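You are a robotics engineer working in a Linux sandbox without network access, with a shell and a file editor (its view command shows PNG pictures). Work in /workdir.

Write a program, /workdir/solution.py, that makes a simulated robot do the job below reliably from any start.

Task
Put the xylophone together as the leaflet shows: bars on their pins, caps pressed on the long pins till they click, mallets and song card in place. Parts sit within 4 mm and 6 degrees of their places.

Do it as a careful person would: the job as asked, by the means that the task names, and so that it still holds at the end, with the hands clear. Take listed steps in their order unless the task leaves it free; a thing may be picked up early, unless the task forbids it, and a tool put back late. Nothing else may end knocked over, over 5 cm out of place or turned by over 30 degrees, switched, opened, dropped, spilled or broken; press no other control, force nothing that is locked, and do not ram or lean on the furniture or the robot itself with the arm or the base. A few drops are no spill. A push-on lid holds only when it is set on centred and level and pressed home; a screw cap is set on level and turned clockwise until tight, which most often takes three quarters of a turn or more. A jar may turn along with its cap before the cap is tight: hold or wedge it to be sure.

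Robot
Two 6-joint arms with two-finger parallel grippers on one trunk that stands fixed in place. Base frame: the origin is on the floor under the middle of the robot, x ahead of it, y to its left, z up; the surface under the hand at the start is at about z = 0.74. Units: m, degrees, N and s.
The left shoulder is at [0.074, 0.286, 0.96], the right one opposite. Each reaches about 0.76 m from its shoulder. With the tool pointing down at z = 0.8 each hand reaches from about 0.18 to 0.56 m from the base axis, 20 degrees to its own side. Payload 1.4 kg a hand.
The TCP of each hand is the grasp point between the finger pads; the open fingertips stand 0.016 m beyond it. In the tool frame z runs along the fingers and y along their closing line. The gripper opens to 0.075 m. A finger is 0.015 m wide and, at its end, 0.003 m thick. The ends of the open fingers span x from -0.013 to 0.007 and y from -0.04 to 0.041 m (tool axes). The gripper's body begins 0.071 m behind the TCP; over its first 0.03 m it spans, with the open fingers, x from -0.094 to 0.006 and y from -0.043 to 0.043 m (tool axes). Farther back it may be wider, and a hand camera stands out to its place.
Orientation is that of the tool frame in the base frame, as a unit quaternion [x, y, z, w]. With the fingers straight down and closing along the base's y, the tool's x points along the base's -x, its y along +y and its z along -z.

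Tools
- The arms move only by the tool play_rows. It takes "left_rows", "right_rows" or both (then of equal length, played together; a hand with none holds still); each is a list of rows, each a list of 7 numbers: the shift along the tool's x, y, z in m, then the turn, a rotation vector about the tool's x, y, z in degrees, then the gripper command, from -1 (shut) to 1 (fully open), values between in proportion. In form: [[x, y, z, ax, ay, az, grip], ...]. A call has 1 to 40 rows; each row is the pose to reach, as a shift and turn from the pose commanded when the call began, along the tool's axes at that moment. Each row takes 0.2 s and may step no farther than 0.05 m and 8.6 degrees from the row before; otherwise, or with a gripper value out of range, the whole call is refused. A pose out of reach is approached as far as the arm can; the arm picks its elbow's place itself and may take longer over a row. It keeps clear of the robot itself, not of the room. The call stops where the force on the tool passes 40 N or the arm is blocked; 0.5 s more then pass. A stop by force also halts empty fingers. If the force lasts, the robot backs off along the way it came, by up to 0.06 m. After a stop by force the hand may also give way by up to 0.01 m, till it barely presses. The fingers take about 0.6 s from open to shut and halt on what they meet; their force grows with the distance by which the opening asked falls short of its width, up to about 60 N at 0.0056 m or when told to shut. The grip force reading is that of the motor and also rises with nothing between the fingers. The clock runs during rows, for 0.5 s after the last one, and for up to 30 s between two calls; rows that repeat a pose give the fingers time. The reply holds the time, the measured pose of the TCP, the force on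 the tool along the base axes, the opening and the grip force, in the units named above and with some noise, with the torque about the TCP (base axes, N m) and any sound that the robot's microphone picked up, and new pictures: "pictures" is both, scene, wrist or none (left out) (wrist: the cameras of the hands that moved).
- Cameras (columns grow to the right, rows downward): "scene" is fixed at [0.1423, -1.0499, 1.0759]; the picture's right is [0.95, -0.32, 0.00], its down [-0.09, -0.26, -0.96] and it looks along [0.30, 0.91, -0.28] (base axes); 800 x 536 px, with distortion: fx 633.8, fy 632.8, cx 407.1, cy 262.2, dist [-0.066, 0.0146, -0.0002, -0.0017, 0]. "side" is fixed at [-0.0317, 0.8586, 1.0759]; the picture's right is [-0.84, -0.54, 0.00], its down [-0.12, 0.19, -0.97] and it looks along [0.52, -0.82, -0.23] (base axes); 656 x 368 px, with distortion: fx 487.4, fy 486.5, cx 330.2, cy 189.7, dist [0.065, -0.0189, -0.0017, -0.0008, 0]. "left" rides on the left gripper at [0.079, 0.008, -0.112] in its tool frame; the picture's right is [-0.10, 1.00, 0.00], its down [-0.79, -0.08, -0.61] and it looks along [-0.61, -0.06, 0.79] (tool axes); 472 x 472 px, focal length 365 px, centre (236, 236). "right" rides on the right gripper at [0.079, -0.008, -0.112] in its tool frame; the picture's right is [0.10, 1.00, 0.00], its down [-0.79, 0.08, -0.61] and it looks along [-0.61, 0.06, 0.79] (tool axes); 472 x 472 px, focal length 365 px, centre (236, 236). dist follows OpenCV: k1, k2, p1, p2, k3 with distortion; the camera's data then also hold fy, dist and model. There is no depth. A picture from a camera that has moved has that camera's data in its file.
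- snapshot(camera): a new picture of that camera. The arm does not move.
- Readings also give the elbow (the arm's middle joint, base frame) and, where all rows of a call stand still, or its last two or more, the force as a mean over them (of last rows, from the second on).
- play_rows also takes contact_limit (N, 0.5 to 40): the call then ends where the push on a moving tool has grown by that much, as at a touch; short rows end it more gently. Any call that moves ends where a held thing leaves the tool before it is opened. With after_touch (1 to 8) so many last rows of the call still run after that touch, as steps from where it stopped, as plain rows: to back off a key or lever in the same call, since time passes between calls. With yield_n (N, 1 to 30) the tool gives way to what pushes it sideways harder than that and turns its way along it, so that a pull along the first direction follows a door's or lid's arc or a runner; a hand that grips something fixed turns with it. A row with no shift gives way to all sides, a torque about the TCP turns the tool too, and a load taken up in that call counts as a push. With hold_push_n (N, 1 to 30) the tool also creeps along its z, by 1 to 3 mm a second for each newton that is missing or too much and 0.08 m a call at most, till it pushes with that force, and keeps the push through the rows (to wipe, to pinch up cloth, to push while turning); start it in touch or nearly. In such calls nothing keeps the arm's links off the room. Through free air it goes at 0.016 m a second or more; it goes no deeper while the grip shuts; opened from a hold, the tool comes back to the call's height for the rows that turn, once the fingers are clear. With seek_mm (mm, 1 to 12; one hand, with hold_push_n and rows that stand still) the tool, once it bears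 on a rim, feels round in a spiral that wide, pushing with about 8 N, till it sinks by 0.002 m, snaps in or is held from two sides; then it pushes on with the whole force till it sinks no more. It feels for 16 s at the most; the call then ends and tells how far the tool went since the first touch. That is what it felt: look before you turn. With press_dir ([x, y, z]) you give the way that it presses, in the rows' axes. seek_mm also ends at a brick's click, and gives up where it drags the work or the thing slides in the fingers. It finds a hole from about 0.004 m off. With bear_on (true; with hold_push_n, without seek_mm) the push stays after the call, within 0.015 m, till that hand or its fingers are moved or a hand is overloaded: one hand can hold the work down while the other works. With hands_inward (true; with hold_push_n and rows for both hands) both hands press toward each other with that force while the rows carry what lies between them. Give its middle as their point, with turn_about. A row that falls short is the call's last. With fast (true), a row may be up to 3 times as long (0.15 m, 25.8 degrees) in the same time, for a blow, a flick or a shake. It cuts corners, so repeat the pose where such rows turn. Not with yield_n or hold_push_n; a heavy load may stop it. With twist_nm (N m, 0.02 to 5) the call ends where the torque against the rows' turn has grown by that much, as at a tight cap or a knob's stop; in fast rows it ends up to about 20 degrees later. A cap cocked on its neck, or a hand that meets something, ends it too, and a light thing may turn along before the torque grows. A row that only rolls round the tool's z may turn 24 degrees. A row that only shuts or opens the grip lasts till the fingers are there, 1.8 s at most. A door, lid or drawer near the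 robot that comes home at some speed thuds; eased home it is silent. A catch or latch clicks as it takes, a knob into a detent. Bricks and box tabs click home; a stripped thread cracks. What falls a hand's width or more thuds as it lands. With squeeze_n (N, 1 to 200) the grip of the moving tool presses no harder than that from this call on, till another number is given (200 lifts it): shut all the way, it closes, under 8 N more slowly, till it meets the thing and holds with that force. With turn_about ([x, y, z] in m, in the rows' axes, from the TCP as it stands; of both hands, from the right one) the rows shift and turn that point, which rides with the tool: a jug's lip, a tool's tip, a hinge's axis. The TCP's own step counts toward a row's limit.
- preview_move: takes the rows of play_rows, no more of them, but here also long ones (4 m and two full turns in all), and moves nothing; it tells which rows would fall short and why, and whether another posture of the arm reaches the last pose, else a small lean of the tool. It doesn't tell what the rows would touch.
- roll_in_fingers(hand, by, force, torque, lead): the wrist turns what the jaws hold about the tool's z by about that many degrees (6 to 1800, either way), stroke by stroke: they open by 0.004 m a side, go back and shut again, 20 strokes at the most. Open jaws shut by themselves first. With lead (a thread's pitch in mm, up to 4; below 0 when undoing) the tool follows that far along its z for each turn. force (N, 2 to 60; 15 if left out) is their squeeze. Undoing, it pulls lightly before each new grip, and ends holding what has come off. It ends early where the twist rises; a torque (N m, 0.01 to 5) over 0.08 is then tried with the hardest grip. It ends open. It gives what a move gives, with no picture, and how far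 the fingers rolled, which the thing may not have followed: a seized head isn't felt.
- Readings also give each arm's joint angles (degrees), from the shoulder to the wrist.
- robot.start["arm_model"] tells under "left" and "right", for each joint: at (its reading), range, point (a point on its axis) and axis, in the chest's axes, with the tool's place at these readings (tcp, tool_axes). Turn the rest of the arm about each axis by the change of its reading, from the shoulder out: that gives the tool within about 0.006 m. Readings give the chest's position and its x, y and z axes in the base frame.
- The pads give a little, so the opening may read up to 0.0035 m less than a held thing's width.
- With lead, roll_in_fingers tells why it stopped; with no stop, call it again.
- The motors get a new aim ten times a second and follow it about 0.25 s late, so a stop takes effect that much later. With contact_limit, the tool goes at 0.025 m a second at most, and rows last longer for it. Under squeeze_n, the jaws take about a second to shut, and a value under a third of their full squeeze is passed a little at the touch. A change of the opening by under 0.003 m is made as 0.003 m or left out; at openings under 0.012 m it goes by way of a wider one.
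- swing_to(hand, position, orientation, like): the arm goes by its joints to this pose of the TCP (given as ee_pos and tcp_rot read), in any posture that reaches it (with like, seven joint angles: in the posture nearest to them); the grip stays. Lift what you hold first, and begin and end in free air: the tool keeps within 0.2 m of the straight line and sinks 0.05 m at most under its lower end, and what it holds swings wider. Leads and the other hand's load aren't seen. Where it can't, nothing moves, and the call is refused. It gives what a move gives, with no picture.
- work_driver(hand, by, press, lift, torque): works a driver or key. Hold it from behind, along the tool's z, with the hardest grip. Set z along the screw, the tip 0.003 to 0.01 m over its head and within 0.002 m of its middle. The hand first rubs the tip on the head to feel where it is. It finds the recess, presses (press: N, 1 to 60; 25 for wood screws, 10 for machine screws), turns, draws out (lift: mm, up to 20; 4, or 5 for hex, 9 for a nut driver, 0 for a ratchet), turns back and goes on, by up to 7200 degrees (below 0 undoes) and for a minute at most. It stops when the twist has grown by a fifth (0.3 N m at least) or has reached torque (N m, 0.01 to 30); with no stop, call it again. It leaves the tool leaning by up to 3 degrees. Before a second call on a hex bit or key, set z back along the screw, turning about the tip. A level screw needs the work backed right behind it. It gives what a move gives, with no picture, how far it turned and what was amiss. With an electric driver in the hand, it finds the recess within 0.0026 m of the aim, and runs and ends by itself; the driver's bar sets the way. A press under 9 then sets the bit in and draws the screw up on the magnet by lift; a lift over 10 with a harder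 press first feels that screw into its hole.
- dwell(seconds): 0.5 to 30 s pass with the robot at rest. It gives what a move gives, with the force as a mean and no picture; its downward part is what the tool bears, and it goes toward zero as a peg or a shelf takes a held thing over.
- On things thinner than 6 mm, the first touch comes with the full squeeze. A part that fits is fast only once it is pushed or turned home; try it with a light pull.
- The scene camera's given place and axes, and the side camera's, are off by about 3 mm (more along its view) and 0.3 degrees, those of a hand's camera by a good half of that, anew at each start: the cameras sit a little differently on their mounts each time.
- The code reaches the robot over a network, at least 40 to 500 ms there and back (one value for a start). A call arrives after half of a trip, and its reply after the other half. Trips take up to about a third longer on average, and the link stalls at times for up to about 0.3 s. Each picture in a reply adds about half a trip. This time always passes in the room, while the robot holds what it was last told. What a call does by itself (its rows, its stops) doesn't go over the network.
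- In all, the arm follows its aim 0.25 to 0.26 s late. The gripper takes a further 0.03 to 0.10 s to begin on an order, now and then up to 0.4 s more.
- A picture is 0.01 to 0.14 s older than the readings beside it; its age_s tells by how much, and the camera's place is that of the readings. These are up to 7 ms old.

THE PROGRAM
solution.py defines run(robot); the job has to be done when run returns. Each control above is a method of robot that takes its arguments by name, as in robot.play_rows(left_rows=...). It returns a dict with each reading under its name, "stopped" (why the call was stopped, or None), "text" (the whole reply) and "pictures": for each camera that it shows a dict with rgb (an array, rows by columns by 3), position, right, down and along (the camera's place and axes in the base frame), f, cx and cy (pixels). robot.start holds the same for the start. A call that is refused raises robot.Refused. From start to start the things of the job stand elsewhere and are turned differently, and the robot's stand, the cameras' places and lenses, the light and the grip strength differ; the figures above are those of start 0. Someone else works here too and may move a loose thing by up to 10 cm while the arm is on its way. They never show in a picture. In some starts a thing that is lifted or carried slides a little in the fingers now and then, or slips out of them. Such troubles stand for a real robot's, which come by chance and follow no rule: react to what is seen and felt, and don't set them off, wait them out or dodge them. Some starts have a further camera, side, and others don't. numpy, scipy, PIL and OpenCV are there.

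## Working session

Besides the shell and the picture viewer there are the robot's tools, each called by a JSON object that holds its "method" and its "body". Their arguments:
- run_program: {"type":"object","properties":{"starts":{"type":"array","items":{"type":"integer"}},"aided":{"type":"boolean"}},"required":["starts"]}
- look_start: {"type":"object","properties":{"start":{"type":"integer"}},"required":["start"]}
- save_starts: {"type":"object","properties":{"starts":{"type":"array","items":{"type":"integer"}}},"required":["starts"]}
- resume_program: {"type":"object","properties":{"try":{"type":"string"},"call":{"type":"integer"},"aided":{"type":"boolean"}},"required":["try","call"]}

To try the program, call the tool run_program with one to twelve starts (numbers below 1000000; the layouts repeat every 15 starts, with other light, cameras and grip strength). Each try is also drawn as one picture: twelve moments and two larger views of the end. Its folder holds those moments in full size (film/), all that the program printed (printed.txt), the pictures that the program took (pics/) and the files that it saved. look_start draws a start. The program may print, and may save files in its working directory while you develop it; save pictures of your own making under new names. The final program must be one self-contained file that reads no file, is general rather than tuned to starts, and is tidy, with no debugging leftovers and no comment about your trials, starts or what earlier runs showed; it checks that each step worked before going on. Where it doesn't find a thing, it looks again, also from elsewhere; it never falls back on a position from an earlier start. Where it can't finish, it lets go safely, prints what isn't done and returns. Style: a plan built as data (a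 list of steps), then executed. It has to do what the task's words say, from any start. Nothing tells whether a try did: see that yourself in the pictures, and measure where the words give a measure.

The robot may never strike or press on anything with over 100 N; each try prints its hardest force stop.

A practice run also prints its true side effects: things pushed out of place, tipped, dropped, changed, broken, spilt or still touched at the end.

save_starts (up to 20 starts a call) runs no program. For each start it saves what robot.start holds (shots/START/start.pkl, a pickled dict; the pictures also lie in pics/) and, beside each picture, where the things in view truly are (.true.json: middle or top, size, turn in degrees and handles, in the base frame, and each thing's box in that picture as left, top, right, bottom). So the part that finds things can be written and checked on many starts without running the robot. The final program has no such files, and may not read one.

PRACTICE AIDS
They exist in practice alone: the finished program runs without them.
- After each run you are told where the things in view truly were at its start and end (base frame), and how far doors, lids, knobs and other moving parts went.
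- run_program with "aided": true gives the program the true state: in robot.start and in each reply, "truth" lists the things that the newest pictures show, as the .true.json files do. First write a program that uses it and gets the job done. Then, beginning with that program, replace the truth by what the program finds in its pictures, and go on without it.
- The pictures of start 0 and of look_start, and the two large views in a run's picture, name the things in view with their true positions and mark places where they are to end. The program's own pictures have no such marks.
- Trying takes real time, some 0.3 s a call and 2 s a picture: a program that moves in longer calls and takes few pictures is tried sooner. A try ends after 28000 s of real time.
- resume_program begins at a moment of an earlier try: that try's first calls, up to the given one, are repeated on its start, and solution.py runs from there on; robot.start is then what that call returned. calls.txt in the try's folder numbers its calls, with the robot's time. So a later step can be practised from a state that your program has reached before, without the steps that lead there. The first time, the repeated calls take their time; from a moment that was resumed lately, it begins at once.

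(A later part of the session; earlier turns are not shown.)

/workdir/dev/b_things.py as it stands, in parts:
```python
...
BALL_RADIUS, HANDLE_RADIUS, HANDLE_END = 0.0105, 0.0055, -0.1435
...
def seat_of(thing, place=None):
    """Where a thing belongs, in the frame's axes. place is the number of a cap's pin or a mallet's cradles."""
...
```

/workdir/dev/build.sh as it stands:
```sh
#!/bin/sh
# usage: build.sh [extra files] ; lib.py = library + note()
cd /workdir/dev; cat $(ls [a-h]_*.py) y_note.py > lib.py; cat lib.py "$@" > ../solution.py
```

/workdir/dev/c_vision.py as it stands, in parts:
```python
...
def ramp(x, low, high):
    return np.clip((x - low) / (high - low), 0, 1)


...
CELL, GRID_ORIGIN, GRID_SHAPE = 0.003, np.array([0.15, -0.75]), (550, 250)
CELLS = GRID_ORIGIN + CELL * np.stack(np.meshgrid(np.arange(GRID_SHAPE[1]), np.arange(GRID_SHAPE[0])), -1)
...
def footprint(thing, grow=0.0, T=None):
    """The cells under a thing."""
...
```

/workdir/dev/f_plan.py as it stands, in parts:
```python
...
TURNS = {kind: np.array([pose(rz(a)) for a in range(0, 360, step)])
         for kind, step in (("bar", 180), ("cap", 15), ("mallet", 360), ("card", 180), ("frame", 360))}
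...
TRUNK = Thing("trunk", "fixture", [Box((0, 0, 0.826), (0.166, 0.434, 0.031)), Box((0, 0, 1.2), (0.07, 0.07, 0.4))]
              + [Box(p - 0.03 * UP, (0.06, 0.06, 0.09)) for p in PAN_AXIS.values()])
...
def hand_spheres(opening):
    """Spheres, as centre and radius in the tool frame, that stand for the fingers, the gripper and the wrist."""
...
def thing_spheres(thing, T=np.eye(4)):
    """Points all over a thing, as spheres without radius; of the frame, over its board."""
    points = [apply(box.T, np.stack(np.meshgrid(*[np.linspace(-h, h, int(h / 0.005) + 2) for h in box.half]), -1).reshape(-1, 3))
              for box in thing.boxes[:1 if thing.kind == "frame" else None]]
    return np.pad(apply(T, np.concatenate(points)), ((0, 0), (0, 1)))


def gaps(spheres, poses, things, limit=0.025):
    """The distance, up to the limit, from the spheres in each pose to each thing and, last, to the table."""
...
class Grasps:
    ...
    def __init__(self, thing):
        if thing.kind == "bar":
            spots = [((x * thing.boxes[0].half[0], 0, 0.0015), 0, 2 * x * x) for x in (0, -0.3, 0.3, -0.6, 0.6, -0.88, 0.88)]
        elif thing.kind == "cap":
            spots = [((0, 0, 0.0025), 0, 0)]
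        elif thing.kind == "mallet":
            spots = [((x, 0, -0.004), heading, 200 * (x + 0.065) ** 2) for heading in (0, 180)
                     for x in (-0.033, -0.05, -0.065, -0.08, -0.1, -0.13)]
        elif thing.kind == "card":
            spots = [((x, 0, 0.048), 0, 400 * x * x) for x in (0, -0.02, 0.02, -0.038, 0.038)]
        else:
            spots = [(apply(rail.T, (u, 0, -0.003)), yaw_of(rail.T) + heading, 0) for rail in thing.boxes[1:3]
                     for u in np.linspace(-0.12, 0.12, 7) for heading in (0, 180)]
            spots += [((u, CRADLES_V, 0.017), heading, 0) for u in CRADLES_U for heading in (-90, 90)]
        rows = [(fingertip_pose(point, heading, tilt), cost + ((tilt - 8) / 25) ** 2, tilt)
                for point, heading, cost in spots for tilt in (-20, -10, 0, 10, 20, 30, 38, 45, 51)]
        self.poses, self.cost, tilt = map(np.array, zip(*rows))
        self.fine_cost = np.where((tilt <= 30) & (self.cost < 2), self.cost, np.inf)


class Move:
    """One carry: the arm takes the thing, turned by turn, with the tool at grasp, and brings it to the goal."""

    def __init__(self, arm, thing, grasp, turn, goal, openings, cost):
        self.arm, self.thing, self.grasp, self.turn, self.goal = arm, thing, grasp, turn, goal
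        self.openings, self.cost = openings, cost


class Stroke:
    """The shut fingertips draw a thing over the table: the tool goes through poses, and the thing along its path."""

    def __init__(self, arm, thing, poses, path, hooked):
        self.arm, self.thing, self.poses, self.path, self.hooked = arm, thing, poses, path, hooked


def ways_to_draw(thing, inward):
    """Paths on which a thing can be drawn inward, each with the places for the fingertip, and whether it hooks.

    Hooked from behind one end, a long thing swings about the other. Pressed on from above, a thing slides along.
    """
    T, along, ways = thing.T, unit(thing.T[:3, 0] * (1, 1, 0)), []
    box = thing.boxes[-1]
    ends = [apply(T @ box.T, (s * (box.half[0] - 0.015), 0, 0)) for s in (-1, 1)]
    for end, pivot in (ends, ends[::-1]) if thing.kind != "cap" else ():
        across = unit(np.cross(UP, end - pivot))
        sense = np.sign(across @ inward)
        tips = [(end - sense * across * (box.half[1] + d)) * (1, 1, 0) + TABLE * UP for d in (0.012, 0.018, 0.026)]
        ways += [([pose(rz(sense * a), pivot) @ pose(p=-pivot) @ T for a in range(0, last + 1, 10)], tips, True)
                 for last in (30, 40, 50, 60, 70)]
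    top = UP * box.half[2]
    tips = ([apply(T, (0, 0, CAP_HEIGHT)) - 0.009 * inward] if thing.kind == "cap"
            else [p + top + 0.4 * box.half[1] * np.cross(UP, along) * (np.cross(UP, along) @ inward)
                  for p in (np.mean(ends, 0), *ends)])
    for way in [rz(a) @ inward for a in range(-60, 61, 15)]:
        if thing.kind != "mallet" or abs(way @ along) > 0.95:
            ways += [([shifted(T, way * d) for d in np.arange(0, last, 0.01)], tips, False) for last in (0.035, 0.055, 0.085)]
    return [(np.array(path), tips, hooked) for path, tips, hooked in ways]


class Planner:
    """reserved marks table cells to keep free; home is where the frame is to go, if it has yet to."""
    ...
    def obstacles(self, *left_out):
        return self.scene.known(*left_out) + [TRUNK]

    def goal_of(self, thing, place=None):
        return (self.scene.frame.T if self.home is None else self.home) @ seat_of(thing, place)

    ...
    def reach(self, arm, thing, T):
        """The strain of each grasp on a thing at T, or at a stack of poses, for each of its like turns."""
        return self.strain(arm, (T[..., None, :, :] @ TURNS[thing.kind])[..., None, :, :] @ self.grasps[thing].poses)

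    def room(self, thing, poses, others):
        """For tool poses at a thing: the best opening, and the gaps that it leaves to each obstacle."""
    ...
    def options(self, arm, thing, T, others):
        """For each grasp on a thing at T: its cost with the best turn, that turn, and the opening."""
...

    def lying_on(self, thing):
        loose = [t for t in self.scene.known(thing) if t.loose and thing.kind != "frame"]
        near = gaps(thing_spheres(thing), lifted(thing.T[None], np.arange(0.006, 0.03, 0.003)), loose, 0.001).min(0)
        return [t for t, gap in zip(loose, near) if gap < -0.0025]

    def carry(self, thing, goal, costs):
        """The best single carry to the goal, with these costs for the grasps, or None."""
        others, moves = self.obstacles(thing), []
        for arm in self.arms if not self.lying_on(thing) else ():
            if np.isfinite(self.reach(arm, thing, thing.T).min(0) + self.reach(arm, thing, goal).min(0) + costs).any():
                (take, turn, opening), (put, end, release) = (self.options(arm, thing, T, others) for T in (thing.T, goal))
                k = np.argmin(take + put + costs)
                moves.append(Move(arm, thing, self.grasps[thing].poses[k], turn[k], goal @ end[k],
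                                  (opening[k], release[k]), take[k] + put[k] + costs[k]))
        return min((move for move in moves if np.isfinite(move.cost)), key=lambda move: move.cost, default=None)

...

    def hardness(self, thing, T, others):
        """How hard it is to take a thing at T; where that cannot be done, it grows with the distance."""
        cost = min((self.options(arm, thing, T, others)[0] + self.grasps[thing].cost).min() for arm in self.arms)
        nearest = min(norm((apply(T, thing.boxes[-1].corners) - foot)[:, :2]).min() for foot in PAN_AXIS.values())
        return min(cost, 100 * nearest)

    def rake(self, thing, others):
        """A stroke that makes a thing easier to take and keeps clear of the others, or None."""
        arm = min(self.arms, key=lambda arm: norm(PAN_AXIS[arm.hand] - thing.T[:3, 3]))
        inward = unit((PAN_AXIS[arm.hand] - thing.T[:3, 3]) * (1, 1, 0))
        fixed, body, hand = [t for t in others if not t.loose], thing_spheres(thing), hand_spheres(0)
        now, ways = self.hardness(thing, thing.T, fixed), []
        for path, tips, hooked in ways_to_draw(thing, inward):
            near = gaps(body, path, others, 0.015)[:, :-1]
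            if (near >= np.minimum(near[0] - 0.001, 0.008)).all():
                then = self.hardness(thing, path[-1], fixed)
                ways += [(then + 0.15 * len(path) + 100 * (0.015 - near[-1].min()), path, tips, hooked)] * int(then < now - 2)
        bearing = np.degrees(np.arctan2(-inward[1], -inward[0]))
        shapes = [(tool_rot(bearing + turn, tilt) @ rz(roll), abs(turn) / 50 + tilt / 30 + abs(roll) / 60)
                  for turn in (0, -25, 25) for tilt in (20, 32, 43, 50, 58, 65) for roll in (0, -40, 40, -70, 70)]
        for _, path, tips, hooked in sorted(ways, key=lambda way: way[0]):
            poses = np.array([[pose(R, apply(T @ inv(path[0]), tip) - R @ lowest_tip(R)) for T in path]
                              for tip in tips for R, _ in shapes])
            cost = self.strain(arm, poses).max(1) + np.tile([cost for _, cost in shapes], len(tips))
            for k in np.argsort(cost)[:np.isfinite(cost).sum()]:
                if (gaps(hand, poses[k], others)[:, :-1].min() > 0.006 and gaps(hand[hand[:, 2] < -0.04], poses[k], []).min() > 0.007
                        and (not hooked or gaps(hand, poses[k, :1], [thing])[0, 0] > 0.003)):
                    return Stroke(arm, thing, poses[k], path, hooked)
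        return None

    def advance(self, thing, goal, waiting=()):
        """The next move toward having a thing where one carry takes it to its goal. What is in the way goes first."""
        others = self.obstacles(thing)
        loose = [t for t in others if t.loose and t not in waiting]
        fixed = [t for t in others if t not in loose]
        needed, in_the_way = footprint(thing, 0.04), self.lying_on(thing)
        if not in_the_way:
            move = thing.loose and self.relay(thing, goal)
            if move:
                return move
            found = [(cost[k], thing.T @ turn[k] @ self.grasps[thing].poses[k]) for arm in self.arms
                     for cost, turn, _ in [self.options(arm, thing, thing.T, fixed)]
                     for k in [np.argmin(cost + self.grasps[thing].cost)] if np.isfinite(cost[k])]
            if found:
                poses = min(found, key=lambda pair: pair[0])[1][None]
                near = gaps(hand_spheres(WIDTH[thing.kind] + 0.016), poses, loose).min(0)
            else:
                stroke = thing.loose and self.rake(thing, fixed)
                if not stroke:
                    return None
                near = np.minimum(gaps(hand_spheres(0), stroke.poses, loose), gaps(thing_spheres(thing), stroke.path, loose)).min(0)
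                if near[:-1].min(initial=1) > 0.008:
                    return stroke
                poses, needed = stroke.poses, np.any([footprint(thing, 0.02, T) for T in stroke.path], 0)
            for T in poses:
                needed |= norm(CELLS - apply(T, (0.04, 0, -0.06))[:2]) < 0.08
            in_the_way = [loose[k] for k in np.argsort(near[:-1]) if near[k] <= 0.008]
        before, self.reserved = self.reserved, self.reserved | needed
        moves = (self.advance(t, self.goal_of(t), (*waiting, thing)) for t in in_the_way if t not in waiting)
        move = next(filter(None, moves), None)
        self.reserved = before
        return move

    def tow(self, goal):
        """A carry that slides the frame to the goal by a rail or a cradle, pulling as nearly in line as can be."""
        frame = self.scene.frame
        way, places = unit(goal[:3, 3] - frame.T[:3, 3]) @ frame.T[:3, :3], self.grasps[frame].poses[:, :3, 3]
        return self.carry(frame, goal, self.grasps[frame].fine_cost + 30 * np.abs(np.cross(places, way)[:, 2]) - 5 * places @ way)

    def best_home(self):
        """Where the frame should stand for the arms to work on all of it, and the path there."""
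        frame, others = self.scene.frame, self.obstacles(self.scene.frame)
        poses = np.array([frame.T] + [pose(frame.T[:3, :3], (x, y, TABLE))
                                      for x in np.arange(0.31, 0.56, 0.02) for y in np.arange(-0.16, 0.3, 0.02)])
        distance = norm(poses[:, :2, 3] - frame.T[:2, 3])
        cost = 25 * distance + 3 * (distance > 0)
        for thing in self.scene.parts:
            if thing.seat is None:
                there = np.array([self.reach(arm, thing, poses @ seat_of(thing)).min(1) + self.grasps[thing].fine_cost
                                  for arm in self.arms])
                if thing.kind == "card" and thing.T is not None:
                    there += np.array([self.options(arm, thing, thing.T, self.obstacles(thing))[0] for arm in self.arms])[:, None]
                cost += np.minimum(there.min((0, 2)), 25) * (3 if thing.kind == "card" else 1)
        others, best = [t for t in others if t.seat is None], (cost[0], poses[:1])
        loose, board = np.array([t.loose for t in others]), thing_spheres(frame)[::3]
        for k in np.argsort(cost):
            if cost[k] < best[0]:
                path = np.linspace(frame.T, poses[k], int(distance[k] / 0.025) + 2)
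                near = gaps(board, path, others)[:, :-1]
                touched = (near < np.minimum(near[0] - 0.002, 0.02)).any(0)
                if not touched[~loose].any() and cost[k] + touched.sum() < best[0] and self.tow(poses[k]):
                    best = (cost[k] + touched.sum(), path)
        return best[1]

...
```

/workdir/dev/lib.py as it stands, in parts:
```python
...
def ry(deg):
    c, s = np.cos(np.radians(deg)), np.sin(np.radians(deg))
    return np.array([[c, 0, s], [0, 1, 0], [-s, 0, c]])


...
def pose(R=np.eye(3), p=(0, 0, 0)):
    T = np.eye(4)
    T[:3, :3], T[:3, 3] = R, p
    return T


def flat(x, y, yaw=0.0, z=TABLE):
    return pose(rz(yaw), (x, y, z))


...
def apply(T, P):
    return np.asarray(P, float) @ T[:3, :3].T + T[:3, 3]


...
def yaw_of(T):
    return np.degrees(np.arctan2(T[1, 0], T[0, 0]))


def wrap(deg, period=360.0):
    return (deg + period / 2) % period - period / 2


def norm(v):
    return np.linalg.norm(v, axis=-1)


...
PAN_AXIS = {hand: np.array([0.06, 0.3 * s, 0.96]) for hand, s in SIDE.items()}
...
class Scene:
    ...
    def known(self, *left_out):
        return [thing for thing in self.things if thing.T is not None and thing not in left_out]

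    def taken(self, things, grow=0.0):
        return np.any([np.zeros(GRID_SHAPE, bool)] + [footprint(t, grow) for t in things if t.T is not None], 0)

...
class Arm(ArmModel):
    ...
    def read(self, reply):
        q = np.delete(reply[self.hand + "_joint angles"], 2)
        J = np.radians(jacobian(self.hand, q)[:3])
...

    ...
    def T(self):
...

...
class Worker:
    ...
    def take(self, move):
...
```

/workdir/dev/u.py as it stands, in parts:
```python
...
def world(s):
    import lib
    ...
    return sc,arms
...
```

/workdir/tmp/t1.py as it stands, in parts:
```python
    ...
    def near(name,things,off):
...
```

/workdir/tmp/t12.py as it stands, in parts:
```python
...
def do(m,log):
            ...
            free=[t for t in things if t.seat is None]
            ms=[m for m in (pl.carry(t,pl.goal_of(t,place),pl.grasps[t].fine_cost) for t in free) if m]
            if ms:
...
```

```bash
cd /workdir
cat > tmp/t13.py <<'E'
import sys,time; sys.path.insert(0,'/workdir/dev')
from u import *; from lib import *
for s,xy,name in ((4,(.39,.24),'song card'),(6,(.47,.22),'song card'),(9,(.45,.12),'song card'),(13,(.35,.12),'orange bar')):
    sc,arms=world(s); pl=Planner(sc,arms); sc.frame.T[:2,3]=xy; t=[t for t in sc.things if t.name==name][0]
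    for o in sc.parts:
        if o is t: break
        o.seat=seat_of(o); o.T=sc.frame.T@o.seat
    goal=pl.goal_of(t); others=pl.obstacles(t); g=pl.grasps[t]
    for a in arms:
        there=pl.reach(a,t,goal); here=pl.options(a,t,t.T,others)[0] if t.kind=='card' else 0*g.cost
        for i,k in np.argwhere(np.isfinite(there+g.fine_cost+here))[:8]:
            P=(goal@TURNS[t.kind][i]@g.poses[k])[None]; op,near=pl.room(t,P,others); j=near[0].argmin()
            print(s,a.hand,i,g.poses[k][:3,3].round(3),round(np.degrees(np.arccos(-P[0,2,2]))),round(there[i,k],1),(others+[TRUNK])[j].name if j<len(others) else 'table',near[0,j].round(4))
E
python tmp/t13.py
```

```text
13 left 0 [0.003 0.    0.019] 20 0.0 frame 0.0045
13 left 0 [0.001 0.    0.018] 10 0.0 frame 0.0045
13 left 0 [0.    0.    0.018] 0 0.0 frame 0.0045
13 left 0 [-0.001  0.     0.018] 10 0.0 frame 0.0045
13 left 0 [-0.003  0.     0.019] 20 0.0 frame 0.0045
13 left 0 [-0.005  0.     0.018] 30 0.0 frame 0.0045
13 left 0 [-0.018  0.     0.019] 20 0.0 frame 0.0045
13 left 0 [-0.02   0.     0.018] 10 0.0 frame 0.0045
13 right 1 [0.046 0.    0.019] 20 3.7 frame 0.0015
```

```bash
cd /workdir; cat > tmp/t13.py <<'E'
import sys,time; sys.path.insert(0,'/workdir/dev')
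from u import *; from lib import *
for s in range(15):
    sc,arms=world(s); pl=Planner(sc,arms); t=sc.card; a=arms[0]; g=pl.grasps[t]
    here=pl.options(a,t,t.T,pl.obstacles(t))[0]; r=pl.reach(a,t,t.T).min(0); d=t.T[:2,3]-PAN_AXIS['left'][:2]
    tl=np.round(np.degrees(np.arcsin(g.poses[:,0,2]))).astype(int)
    f=lambda c:sorted(set(tl[np.isfinite(c)].tolist()))
    print(s,t.T[:2,3].round(2),'r',norm(d).round(3),'skew',round(wrap(yaw_of(t.T)-np.degrees(np.arctan2(d[1],d[0])),180)),f(r),f(here),f(here+g.fine_cost))
E
python tmp/t13.py
```

```text
0 [0.57 0.49] r 0.546 skew -32 [10, 20, 30, 38, 45, 51] [10, 20, 30, 38, 45, 51] [10, 20, 30]
1 [0.41 0.42] r 0.373 skew -29 [-20, -10, 0, 10, 20, 30, 38, 45, 51] [-20, -10, 0, 10, 20, 30, 38, 45, 51] [-20, -10, 0, 10, 20, 30]
2 [0.52 0.63] r 0.564 skew -51 [20, 30, 38, 45, 51] [20, 30, 38, 45, 51] [20, 30]
3 [0.53 0.53] r 0.521 skew -35 [10, 20, 30, 38, 45, 51] [10, 20, 30, 38, 45, 51] [10, 20, 30]
4 [0.56 0.68] r 0.627 skew -42 [45, 51] [45, 51] []
5 [0.57 0.55] r 0.564 skew -37 [20, 30, 38, 45, 51] [20, 30, 38, 45, 51] [20, 30]
6 [0.63 0.67] r 0.679 skew -7 [38, 45, 51] [38, 45, 51] []
7 [0.51 0.54] r 0.511 skew -6 [0, 10, 20, 30, 38, 45, 51] [0, 10, 20, 30, 38, 45, 51] [0, 10, 20, 30]
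8 [0.51 0.56] r 0.52 skew -40 [10, 20, 30, 38, 45, 51] [10, 20, 30, 38, 45, 51] [10, 20, 30]
9 [0.55 0.63] r 0.59 skew -54 [38, 45, 51] [38, 45, 51] []
10 [0.64 0.52] r 0.617 skew 6 [30, 38, 45, 51] [30, 38, 45, 51] [30]
11 [0.58 0.49] r 0.558 skew -15 [20, 30, 38, 45, 51] [20, 30, 38, 45, 51] [20, 30]
12 [0.55 0.55] r 0.553 skew -22 [10, 20, 30, 38, 45, 51] [10, 20, 30, 38, 45, 51] [10, 20, 30]
13 [0.43 0.46] r 0.406 skew -26 [-20, -10, 0, 10, 20, 30, 38, 45, 51] [-20, -10, 0, 10, 20, 30, 38, 45, 51] [-20, -10, 0, 10, 20, 30]
14 [0.5  0.44] r 0.467 skew -11 [-10, 0, 10, 20, 30, 38, 45, 51] [-10, 0, 10, 20, 30, 38, 45, 51] [-10, 0, 10, 20, 30]
```

```bash
cd /workdir/dev; python - <<'E'
s=open('f_plan.py').read()
def sub(a,b):
    global s
    assert s.count(a)==1,(a,s.count(a)); s=s.replace(a,b)
def between(a,b,new):
    global s
    i=s.index(a); j=s.index(b,i); s=s[:i]+new+s[j:]
sub("np.where((tilt <= 30) & (self.cost < 2), self.cost, np.inf)","np.where((tilt <= 30) & (self.cost < 2) | (thing.kind == \"card\"), self.cost, np.inf)")
between("class Move:","def ways_to_draw",'''class Move:
    """One carry: the arm takes the thing, turned by turn, with the tool at grasp, and brings it to the goal."""

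    def __init__(self, arm, thing, grasp, turn, goal, openings, cost):
        self.arm, self.thing, self.grasp, self.turn, self.goal = arm, thing, grasp, turn, goal
        self.openings, self.cost = openings, cost
        self.poses, self.path = np.array([thing.T @ turn, goal]) @ grasp, goal[None]


class Stroke:
    """The shut fingertips draw a thing over the table: the tool goes through poses, and the thing along its path."""

    def __init__(self, arm, thing, poses, path, hooked):
        self.arm, self.thing, self.poses, self.path, self.hooked = arm, thing, poses, path, hooked
        self.openings = (0.0, 0.0)


''')
between("    def carry(","    def hardness",'''    def carry(self, thing, goal, costs, others=None):
        """The best single carry to the goal, with these costs for the grasps, or None."""
        others, moves = others or self.obstacles(thing), []
        for arm in self.arms if not self.lying_on(thing) else ():
            if np.isfinite(self.reach(arm, thing, thing.T).min(0) + self.reach(arm, thing, goal).min(0) + costs).any():
                (take, turn, opening), (put, end, release) = (self.options(arm, thing, T, others) for T in (thing.T, goal))
                k = np.argmin(take + put + costs)
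                moves.append(Move(arm, thing, self.grasps[thing].poses[k], turn[k], goal @ end[k],
                                  (opening[k], release[k]), take[k] + put[k] + costs[k]))
        return min((move for move in moves if np.isfinite(move.cost)), key=lambda move: move.cost, default=None)

    def free_spots(self, thing, others):
        """Poses in which the thing could lie on the table, and what the lack of room costs at each."""
        room = cv2.distanceTransform(np.uint8(~(self.scene.taken(others) | self.reserved)), cv2.DIST_L2, 5) * CELL
        lying = pose(ry(-2), (0.066, 0, BALL_RADIUS)) if thing.kind == "mallet" else np.eye(4)
        yaws = {"bar": range(0, 180, 30), "mallet": range(0, 360, 30)}.get(thing.kind, (0,))
        spots = np.array([flat(x, y, yaw) @ lying for x in np.arange(0.24, 0.6, 0.025)
                          for y in np.arange(-0.4, 0.63, 0.025) for yaw in yaws])
        points = np.einsum("nij,mj->nmi", spots[:, :2, :3], thing_spheres(thing)[:, :3]) + spots[:, None, :2, 3]
        cells = np.clip(np.round((points - GRID_ORIGIN) / CELL).astype(int), 0, np.array(GRID_SHAPE[::-1]) - 1)
        room = room[cells[..., 1], cells[..., 0]].min(1)
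        ok = (room > 0.012) & (points[..., 1].min(1) > -0.43) & (points[..., 0].min(1) > 0.19)
        return spots[ok], 3 * ramp(room[ok], 0.045, 0.012) ** 2

    def relay(self, thing, goal, others):
        """A carry to a free spot from which one more carry takes the thing to its goal, or to a better one; or None."""
        if not thing.loose:
            return self.carry(thing, goal, self.grasps[thing].fine_cost, others)
        grasps, (spots, cramp) = self.grasps[thing], self.free_spots(thing, others)
        here, first, second = [], [], []
        for arm in self.arms:
            there = self.reach(arm, thing, spots).min(1)
            here.append(grasps.cost + self.options(arm, thing, thing.T, others)[0])
            first.append((there + here[-1]).min(1))
            second += [(there + grasps.fine_cost + self.options(arm, thing, goal, others)[0]).min(1),
                       20 + (there + grasps.cost).min(1)]
        second = np.min(second, 0)
        useful = (second < 19 + np.min(here)) | (footprint(thing) & self.reserved).any()
        cost = np.where(useful, np.min(first, 0) + second + cramp + 2 * norm(spots[:, :2, 3] - thing.T[:2, 3]), np.inf)
        moves = (self.carry(thing, spots[k], grasps.cost, others) for k in np.argsort(cost)[:12] if np.isfinite(cost[k]))
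        return next(filter(None, moves), None)

''')
sub('''        now, ways = self.hardness(thing, thing.T, fixed), []
        for path, tips, hooked in ways_to_draw(thing, inward):''','''        now, ways = self.hardness(thing, thing.T, fixed), []
        for path, tips, hooked in ways_to_draw(thing, inward) if thing.loose and now > 20 else ():''')
between("    def advance(","    def tow(",'''    def advance(self, thing, goal, waiting=()):
        """The next move toward having a thing where one carry takes it to its goal. What is in the way goes first."""
        others = self.obstacles(thing)
        loose = [t for t in others if t.loose and t not in waiting]
        fixed = [t for t in others if t not in loose]
        needed, in_the_way = footprint(thing, 0.04), self.lying_on(thing)
        if not in_the_way:
            move = self.relay(thing, goal, others) or self.rake(thing, others)
            if move:
                return move
            move = self.relay(thing, goal, fixed) or self.rake(thing, fixed)
            if not move:
                return None
            near = np.r_[gaps(hand_spheres(move.openings[0]), move.poses, loose), gaps(thing_spheres(thing), move.path, loose)]
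            in_the_way = [loose[k] for k in np.argsort(near.min(0)[:-1]) if near[:, k].min() < 0.015]
            needed |= np.any([footprint(thing, 0.02, T) for T in move.path]
                             + [norm(CELLS - apply(T, (0.04, 0, -0.06))[:2]) < 0.08 for T in move.poses], 0)
        before, self.reserved = self.reserved, self.reserved | needed
        moves = (self.advance(t, self.goal_of(t), (*waiting, thing)) for t in in_the_way if t not in waiting)
        move = next(filter(None, moves), None)
        self.reserved = before
        return move

''')
between("        for thing in self.scene.parts:\n            if thing.seat is None:","        others, best =",'''        for thing in self.scene.parts:
            if thing.seat is None and thing.T is not None:
                there = np.array([self.reach(arm, thing, poses @ seat_of(thing)).min(1) + self.grasps[thing].fine_cost
                                  for arm in self.arms])
                if thing.kind == "card":
                    here = np.array([self.options(arm, thing, thing.T, self.obstacles(thing))[0] for arm in self.arms])
                    cost += 2 * np.minimum((there + here[:, None]).min((0, 2)), 30)
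                else:
                    own = np.argmin([norm(PAN_AXIS[arm.hand] - thing.T[:3, 3]) for arm in self.arms])
                    cost += np.minimum(np.minimum(there[own], there[1 - own] + 2 * (thing.kind == "bar")).min(1), 25)
''')
open('f_plan.py','w').write(s)
E
./build.sh; cd ..; (python tmp/t12.py 0 1 2 3 4 5 6 7 > tmp/o1.txt 2>&1 &  python tmp/t12.py 8 9 10 11 12 13 14 > tmp/o2.txt 2>&1; wait); cat tmp/o1.txt tmp/o2.txt | sed -E 's/ (red|oran|yell|gree|teal|blue|purp|pink|cap|mall)[0-9]:[lr][012]\.[0-9]\/[0-9]+/ ./g'
```

```text
0 [9s] home [ 0.56 -0.  ]->[0.35 0.02] (1s) relay(yellow bar l 0.2) relay(mallet 1 r 0.0) relay(pink bar r 0.0) relay(cap 3 l 0.0) relay(cap 7 r 0.0) relay(cap 8 r 0.0) tow left [-0.04 -0.02] 2.4 . . . . . relay(mallet 2 r 5.1) . . . . . . . . . . . . . song0:l1.0/30
1 [9s] home [0.54 0.  ]->[0.31 0.02] (1s) relay(cap 5 r 0.0) tow right [ 0.03 -0.09] 1.4 . . . relay(mallet 1 r 0.3) . relay(teal bar l 5.9) . . . . . . . . . . . PRESS(cap 1 n9 tilt58 r) . . relay(mallet 2 r 1.0) mall1:r3.6/10 song0:l0.4/20
2 [9s] home [0.54 0.16]->[0.41 0.16] (2s) relay(cap 5 l 0.0) relay(cap 7 l 0.0) tow left [-0.   -0.02] -0.0 HOOK(red bar n6 tilt50 l) red0:l3.7/30 relay(orange bar r 0.5) . . relay(green bar r 0.9) . . blue5:r3.1/20 . . . . . . . . . . . . song0:l2.2/30
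3 [9s] home [0.49 0.22]->[0.39 0.2 ] (1s) tow left [-0.08 -0.02] -0.4 . relay(mallet 1 r 1.7) . . gree3:r3.1/30 . relay(blue bar r 3.9) . HOOK(purple bar n7 tilt50 l) relay(purple bar l 4.0) . . . . . . . relay(cap 1 r 0.0) . relay(cap 6 r 0.0) . relay(cap 8 r 0.8) . . . song0:l0.4/20
4 [8s] home [0.51 0.25]->[0.41 0.24] (1s) relay(cap 7 l 0.0) tow left [ 0.12 -0.01] 0.2 . . . . . relay(mallet 2 r 0.5) . . relay(pink bar r 3.8) . . . . . . . . . . . STUCK song card
5 [9s] home [0.52 0.06]->[0.35 0.02] (1s) relay(cap 6 r 0.0) relay(cap 8 l 0.0) tow left [ 0.03 -0.09] -0.1 . . . . . HOOK(blue bar n5 tilt43 r) . . . . . . . . . . cap7:r3.1/30 . relay(mallet 1 r 1.6) . song0:l1.3/30
6 [8s] home [0.55 0.2 ]->[0.43 0.22] (2s) relay(cap 8 l 0.0) tow left [-0.   -0.02] -0.0 relay(red bar l 3.8) . . . gree3:l4.9/30 . HOOK(blue bar n4 tilt43 r) relay(blue bar r 2.9) . . . . . . . . . . . . relay(mallet 1 r 0.9) . song0:l3.6/45
7 [11s] home [0.53 0.08]->[0.39 0.08] (2s) relay(cap 7 l 0.0) relay(cap 8 l 0.0) tow left [-0.   -0.02] 0.4 . oran1:r5.0/20 . relay(green bar r 1.8) . PRESS(teal bar n9 tilt50 l) relay(teal bar l 2.7) . relay(blue bar r 5.1) . . relay(mallet 1 r 0.0) . . . . . . . . relay(cap 2 l 3.2) . . . song0:l0.9/20
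8 [8s] home [0.53 0.09]->[0.35 0.04] (1s) relay(pink bar r 2.3) relay(cap 8 r 0.0) tow left [ 0.03 -0.09] -0.2 . relay(mallet 2 r 5.1) . . . teal4:l4.0/30 relay(mallet 1 r 0.0) . . . . . . . . . . relay(cap 7 r 1.6) . . . song0:l0.6/20
9 [9s] home [0.55 0.13]->[0.41 0.12] (1s) relay(green bar r 0.1) relay(cap 2 l 0.0) relay(cap 4 l 0.0) tow left [ 0.03 -0.1 ] 0.1 . relay(mallet 2 r 5.5) relay(orange bar r 4.3) . . . PRESS(teal bar n9 tilt65 l) HOOK(teal bar n7 tilt50 l) teal4:l4.5/30 relay(mallet 1 r 0.2) . . . . . . . . . relay(cap 1 l 2.2) . PRESS(cap 8 n9 tilt65 r) relay(cap 8 r 2.7) . . . song0:l3.9/45
10 [13s] home [0.53 0.13]->[0.39 0.1 ] (2s) relay(cap 7 r 0.0) relay(cap 8 r 0.0) tow left [ 0.03 -0.1 ] -0.2 HOOK(red bar n5 tilt50 l) relay(red bar l 2.5) . relay(orange bar r 4.9) relay(orange bar r 0.1) relay(orange bar r 0.1) relay(orange bar r 0.1) relay(orange bar r 0.1) relay(orange bar r 0.1) relay(orange bar r 0.1) relay(orange bar r 0.1) relay(orange bar r 0.1) relay(orange bar r 0.1) LOOP relay(yellow bar l 4.2) . . . . . . . . . . . . . . . mall1:r3.3/10 song0:l1.8/30
11 [7s] home [0.36 0.04]->[0.36 0.04] (1s) . HOOK(orange bar n7 tilt50 r) oran1:r4.3/30 HOOK(yellow bar n5 tilt32 l) . relay(mallet 1 r 0.3) . . . . . . . . . . . cap6:l4.1/30 relay(cap 8 r 3.1) . . . song0:l0.9/30
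12 [11s] home [0.55 0.15]->[0.37 0.12] (2s) relay(cap 5 l 0.0) relay(cap 7 l 0.0) tow left [ 0.03 -0.09] 0.0 . relay(cap 3 r 0.9) HOOK(mallet 1 n5 tilt43 r) relay(mallet 1 r 2.7) relay(orange bar r 1.0) . . . . . . . . . . . . . . relay(cap 6 r 3.8) . . . song0:l0.8/20
13 [9s] home [ 0.54 -0.01]->[ 0.31 -0.  ] (1s) relay(cap 5 r 0.0) relay(cap 7 l 0.0) relay(cap 8 l 0.0) tow right [ 0.03 -0.09] 0.9 . relay(mallet 2 r 0.0) . . relay(mallet 1 r 1.0) . . . . . . . . . . . . . . mall1:r3.7/10 song0:l0.5/20
14 [12s] home [ 0.54 -0.  ]->[ 0.31 -0.  ] (1s) relay(pink bar r 0.0) relay(cap 7 l 0.0) tow left [-0.03 -0.09] 1.0 . relay(blue bar r 0.0) relay(mallet 1 r 0.0) relay(mallet 2 r 5.4) relay(orange bar r 4.3) . . relay(green bar r 2.7) . . . . . . . . . . . relay(cap 5 l 4.6) . PRESS(cap 8 n9 tilt65 r) relay(cap 8 r 2.3) . . . song0:l0.4/20
```

```bash
cd /workdir/dev; python - <<'E'
s=open('f_plan.py').read()
def sub(a,b):
    global s
    assert s.count(a)==1,(a,s.count(a)); s=s.replace(a,b)
def between(a,b,new):
    global s
    i=s.index(a); j=s.index(b,i); s=s[:i]+new+s[j:]
between("    def carry(","    def free_spots",'''    def carry(self, thing, goal, costs=None, others=None, start=None):
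        """The best single carry to the goal, or None. Without other costs for the grasps, it is one for fine work."""
        costs, start = self.grasps[thing].fine_cost if costs is None else costs, thing.T if start is None else start
        others, moves = others or self.obstacles(thing), []
        for arm in self.arms:
            if np.isfinite(self.reach(arm, thing, start).min(0) + self.reach(arm, thing, goal).min(0) + costs).any():
                (take, turn, opening), (put, end, release) = (self.options(arm, thing, T, others) for T in (start, goal))
                k = np.argmin(take + put + costs)
                moves.append(Move(arm, thing, self.grasps[thing].poses[k], turn[k], goal @ end[k],
                                  (opening[k], release[k]), take[k] + put[k] + costs[k]))
        return min((move for move in moves if np.isfinite(move.cost)), key=lambda move: move.cost, default=None)

''')
between("    def relay(","    def hardness",'''    def relay(self, thing, goal, others):
        """A carry to a free spot from which one more carry takes the thing to its goal, or None.

        For a thing that must leave its place, or is hard to take there, any spot that is easy to reach will do.
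        """
        grasps, (spots, cramp) = self.grasps[thing], self.free_spots(thing, others)
        here, first, second, ease = [], [], [], []
        for arm in self.arms:
            there = self.reach(arm, thing, spots).min(1)
            here.append(grasps.cost + self.options(arm, thing, thing.T, others)[0])
            first.append((there + here[-1]).min(1))
            second.append((there + grasps.fine_cost + self.options(arm, thing, goal, others)[0]).min(1))
            ease.append((there + grasps.cost).min(1))
        cost = np.min(first, 0) + cramp + 2 * norm(spots[:, :2, 3] - thing.T[:2, 3])
        must = (footprint(thing) & self.reserved).any() or np.min(here) > 2
        for onward, costs in ((True, cost + np.min(second, 0)), (False, cost + np.min(ease, 0)))[:1 + must]:
            for k in np.argsort(costs)[:min(np.isfinite(costs).sum(), 60)]:
                if not onward or self.carry(thing, goal, None, others, spots[k]):
                    move = self.carry(thing, spots[k], grasps.cost, others)
                    if move:
                        return move
        return None

''')
sub('''            move = self.relay(thing, goal, others) or self.rake(thing, others)
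            if move:
                return move
            move = self.relay(thing, goal, fixed) or self.rake(thing, fixed)
''','''            move = thing.loose and (self.relay(thing, goal, others) or self.rake(thing, others))
            if move:
                return move
            move = self.carry(thing, goal, None, fixed) or thing.loose and (self.relay(thing, goal, fixed) or self.rake(thing, fixed))
''')
sub("if thing.loose and now > 20 else","if now > 20 else")
sub('''                if not touched[~loose].any() and cost[k] + touched.sum() < best[0] and self.tow(poses[k]):
                    best = (cost[k] + touched.sum(), path)
''','''                total = cost[k] + 2 * touched.sum() + hitch(poses[k])
                if not touched[~loose].any() and total < best[0] and self.tow(poses[k]):
                    best = (total, path)
''')
sub('''        others, best = [t for t in others if t.seat is None], (cost[0], poses[:1])
        loose, board = np.array([t.loose for t in others]), thing_spheres(frame)[::3]
''','''        others = [t for t in others if t.seat is None]
        loose, board = np.array([t.loose for t in others]), thing_spheres(frame)[::3]

        def hitch(T):
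            fixed = [t for t in others if not t.loose and t is not card]
            return 20 * (card in others and not self.carry(card, T @ seat_of(card), None, fixed))

        best = (cost[0] + hitch(poses[0]), poses[:1])
''')
sub("        frame, others = self.scene.frame, self.obstacles(self.scene.frame)\n","        frame, card, others = self.scene.frame, self.scene.card, self.obstacles(self.scene.frame)\n")
sub('''    def lying_on(self, thing):
        loose = [t for t in self.scene.known(thing) if t.loose and thing.kind != "frame"]''','''    def lying_on(self, thing):
        loose = [t for t in self.scene.known(thing) if t.loose]''')
open('f_plan.py','w').write(s)
E
sed -i 's/pl.grasps\[t\].fine_cost) for t in free) if m\]/pl.grasps[t].fine_cost) for t in free if not pl.lying_on(t)) if m]/' ../tmp/t12.py
./build.sh; cd ..; (python tmp/t12.py 0 1 2 3 4 5 6 7 > tmp/o1.txt 2>&1 &  python tmp/t12.py 8 9 10 11 12 13 14 > tmp/o2.txt 2>&1; wait); cat tmp/o1.txt tmp/o2.txt | sed -E 's/ (red|oran|yell|gree|teal|blue|purp|pink|cap|mall)[0-9]:[lr][012]\.[0-9]\/[0-9]+//g; s/relay//g'
```

```text
0 [12s] home [ 0.56 -0.  ]->[0.35 0.02] (4s) (yellow bar l 0.2) (mallet 1 r 0.0) (pink bar r 0.0) (cap 3 l 0.0) (cap 7 r 0.0) (cap 8 r 0.0) tow left [-0.04 -0.02] 2.4 (mallet 2 r 5.1) song0:l1.0/30
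1 [11s] home [0.54 0.  ]->[0.31 0.02] (2s) (cap 5 r 0.0) tow right [ 0.03 -0.09] 1.4 (mallet 1 r 0.3) (teal bar l 5.9) PRESS(cap 1 n9 tilt58 r) (mallet 2 r 1.0) mall1:r3.6/10 song0:l0.4/20
2 [12s] home [0.54 0.16]->[0.41 0.16] (4s) (cap 5 l 0.0) (cap 7 l 0.0) tow left [-0.   -0.02] -0.0 HOOK(red bar n6 tilt50 l) red0:l3.7/30 (orange bar r 0.5) (green bar r 0.9) blue5:r3.1/20 song0:l2.2/30
3 [11s] home [0.49 0.22]->[0.39 0.2 ] (3s) tow left [-0.08 -0.02] -0.4 (mallet 1 r 1.7) gree3:r3.1/30 (blue bar r 3.9) HOOK(purple bar n7 tilt50 l) (purple bar l 4.0) (cap 1 r 0.0) (cap 6 r 0.0) (cap 8 r 0.8) song0:l0.4/20
4 [10s] home [0.51 0.25]->[0.43 0.24] (4s) (cap 7 l 0.0) tow left [ 0.12 -0.01] 0.2 (mallet 2 r 0.5) blue5:r3.3/30 (pink bar r 3.8) song0:l6.9/51
5 [10s] home [0.52 0.06]->[0.35 0.02] (2s) (cap 6 r 0.0) (cap 8 l 0.0) tow left [ 0.03 -0.09] -0.1 HOOK(blue bar n5 tilt43 r) cap7:r3.1/30 (mallet 1 r 1.6) song0:l1.3/30
6 [11s] home [0.55 0.2 ]->[0.43 0.22] (4s) (cap 8 l 0.0) tow left [-0.   -0.02] -0.0 (red bar l 3.8) gree3:l4.9/30 HOOK(blue bar n4 tilt43 r) (blue bar r 2.9) (mallet 1 r 0.9) song0:l3.6/45
7 [14s] home [0.53 0.08]->[0.39 0.08] (4s) (cap 7 l 0.0) (cap 8 l 0.0) tow left [-0.   -0.02] 0.4 oran1:r5.0/20 (green bar r 1.8) PRESS(teal bar n9 tilt50 l) (teal bar l 2.7) (blue bar r 5.1) (mallet 1 r 0.0) (cap 2 l 3.2) song0:l0.9/20
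8 [11s] home [0.53 0.09]->[0.31 0.08] (2s) (cap 8 r 0.0) tow left [-0.   -0.02] 0.1 (mallet 2 r 5.0) (orange bar r 1.3) (teal bar l 1.7) (mallet 1 r 0.0) (cap 7 r 1.6) mall1:l3.9/0 song0:l0.6/20
9 [12s] home [0.55 0.13]->[0.45 0.12] (4s) (green bar l 0.0) (cap 2 l 0.0) tow left [ 0.03 -0.1 ] -0.0 (mallet 2 r 5.5) (orange bar r 3.9) PRESS(teal bar n9 tilt65 l) HOOK(teal bar n7 tilt50 l) teal4:l4.5/30 (mallet 1 r 0.2) (cap 1 l 2.2) PRESS(cap 8 n9 tilt65 r) (cap 8 r 2.6) song0:l4.4/45
10 [11s] home [0.53 0.13]->[0.39 0.1 ] (3s) (cap 7 r 0.0) (cap 8 r 0.0) tow left [ 0.03 -0.1 ] -0.2 HOOK(red bar n5 tilt50 l) (red bar l 2.5) (orange bar r 1.1) (yellow bar l 4.2) mall1:r3.3/10 song0:l1.8/30
11 [8s] home [0.36 0.04]->[0.36 0.04] (1s) HOOK(orange bar n7 tilt50 r) oran1:r4.3/30 HOOK(yellow bar n5 tilt32 l) (mallet 1 r 0.3) cap6:l4.1/30 (cap 8 r 3.1) song0:l0.9/30
12 [13s] home [0.55 0.15]->[0.37 0.12] (4s) (cap 5 l 0.0) (cap 7 l 0.0) tow left [ 0.03 -0.09] 0.0 (cap 3 r 0.9) HOOK(mallet 1 n5 tilt43 r) (mallet 1 r 2.7) (orange bar r 1.0) (cap 6 r 3.8) song0:l0.8/20
13 [12s] home [ 0.54 -0.01]->[ 0.31 -0.  ] (3s) (cap 5 r 0.0) (cap 7 l 0.0) (cap 8 l 0.0) tow right [ 0.03 -0.09] 0.9 (mallet 2 r 0.0) (mallet 1 r 1.0) mall1:r3.7/10 song0:l0.5/20
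14 [14s] home [ 0.54 -0.  ]->[ 0.31 -0.  ] (3s) (pink bar r 0.0) (cap 7 l 0.0) tow left [-0.03 -0.09] 1.0 (blue bar r 0.0) (mallet 1 r 0.0) (mallet 2 r 5.4) (orange bar r 4.3) (green bar r 2.7) (cap 5 l 4.6) PRESS(cap 8 n9 tilt65 r) (cap 8 r 2.3) song0:l0.4/20
```

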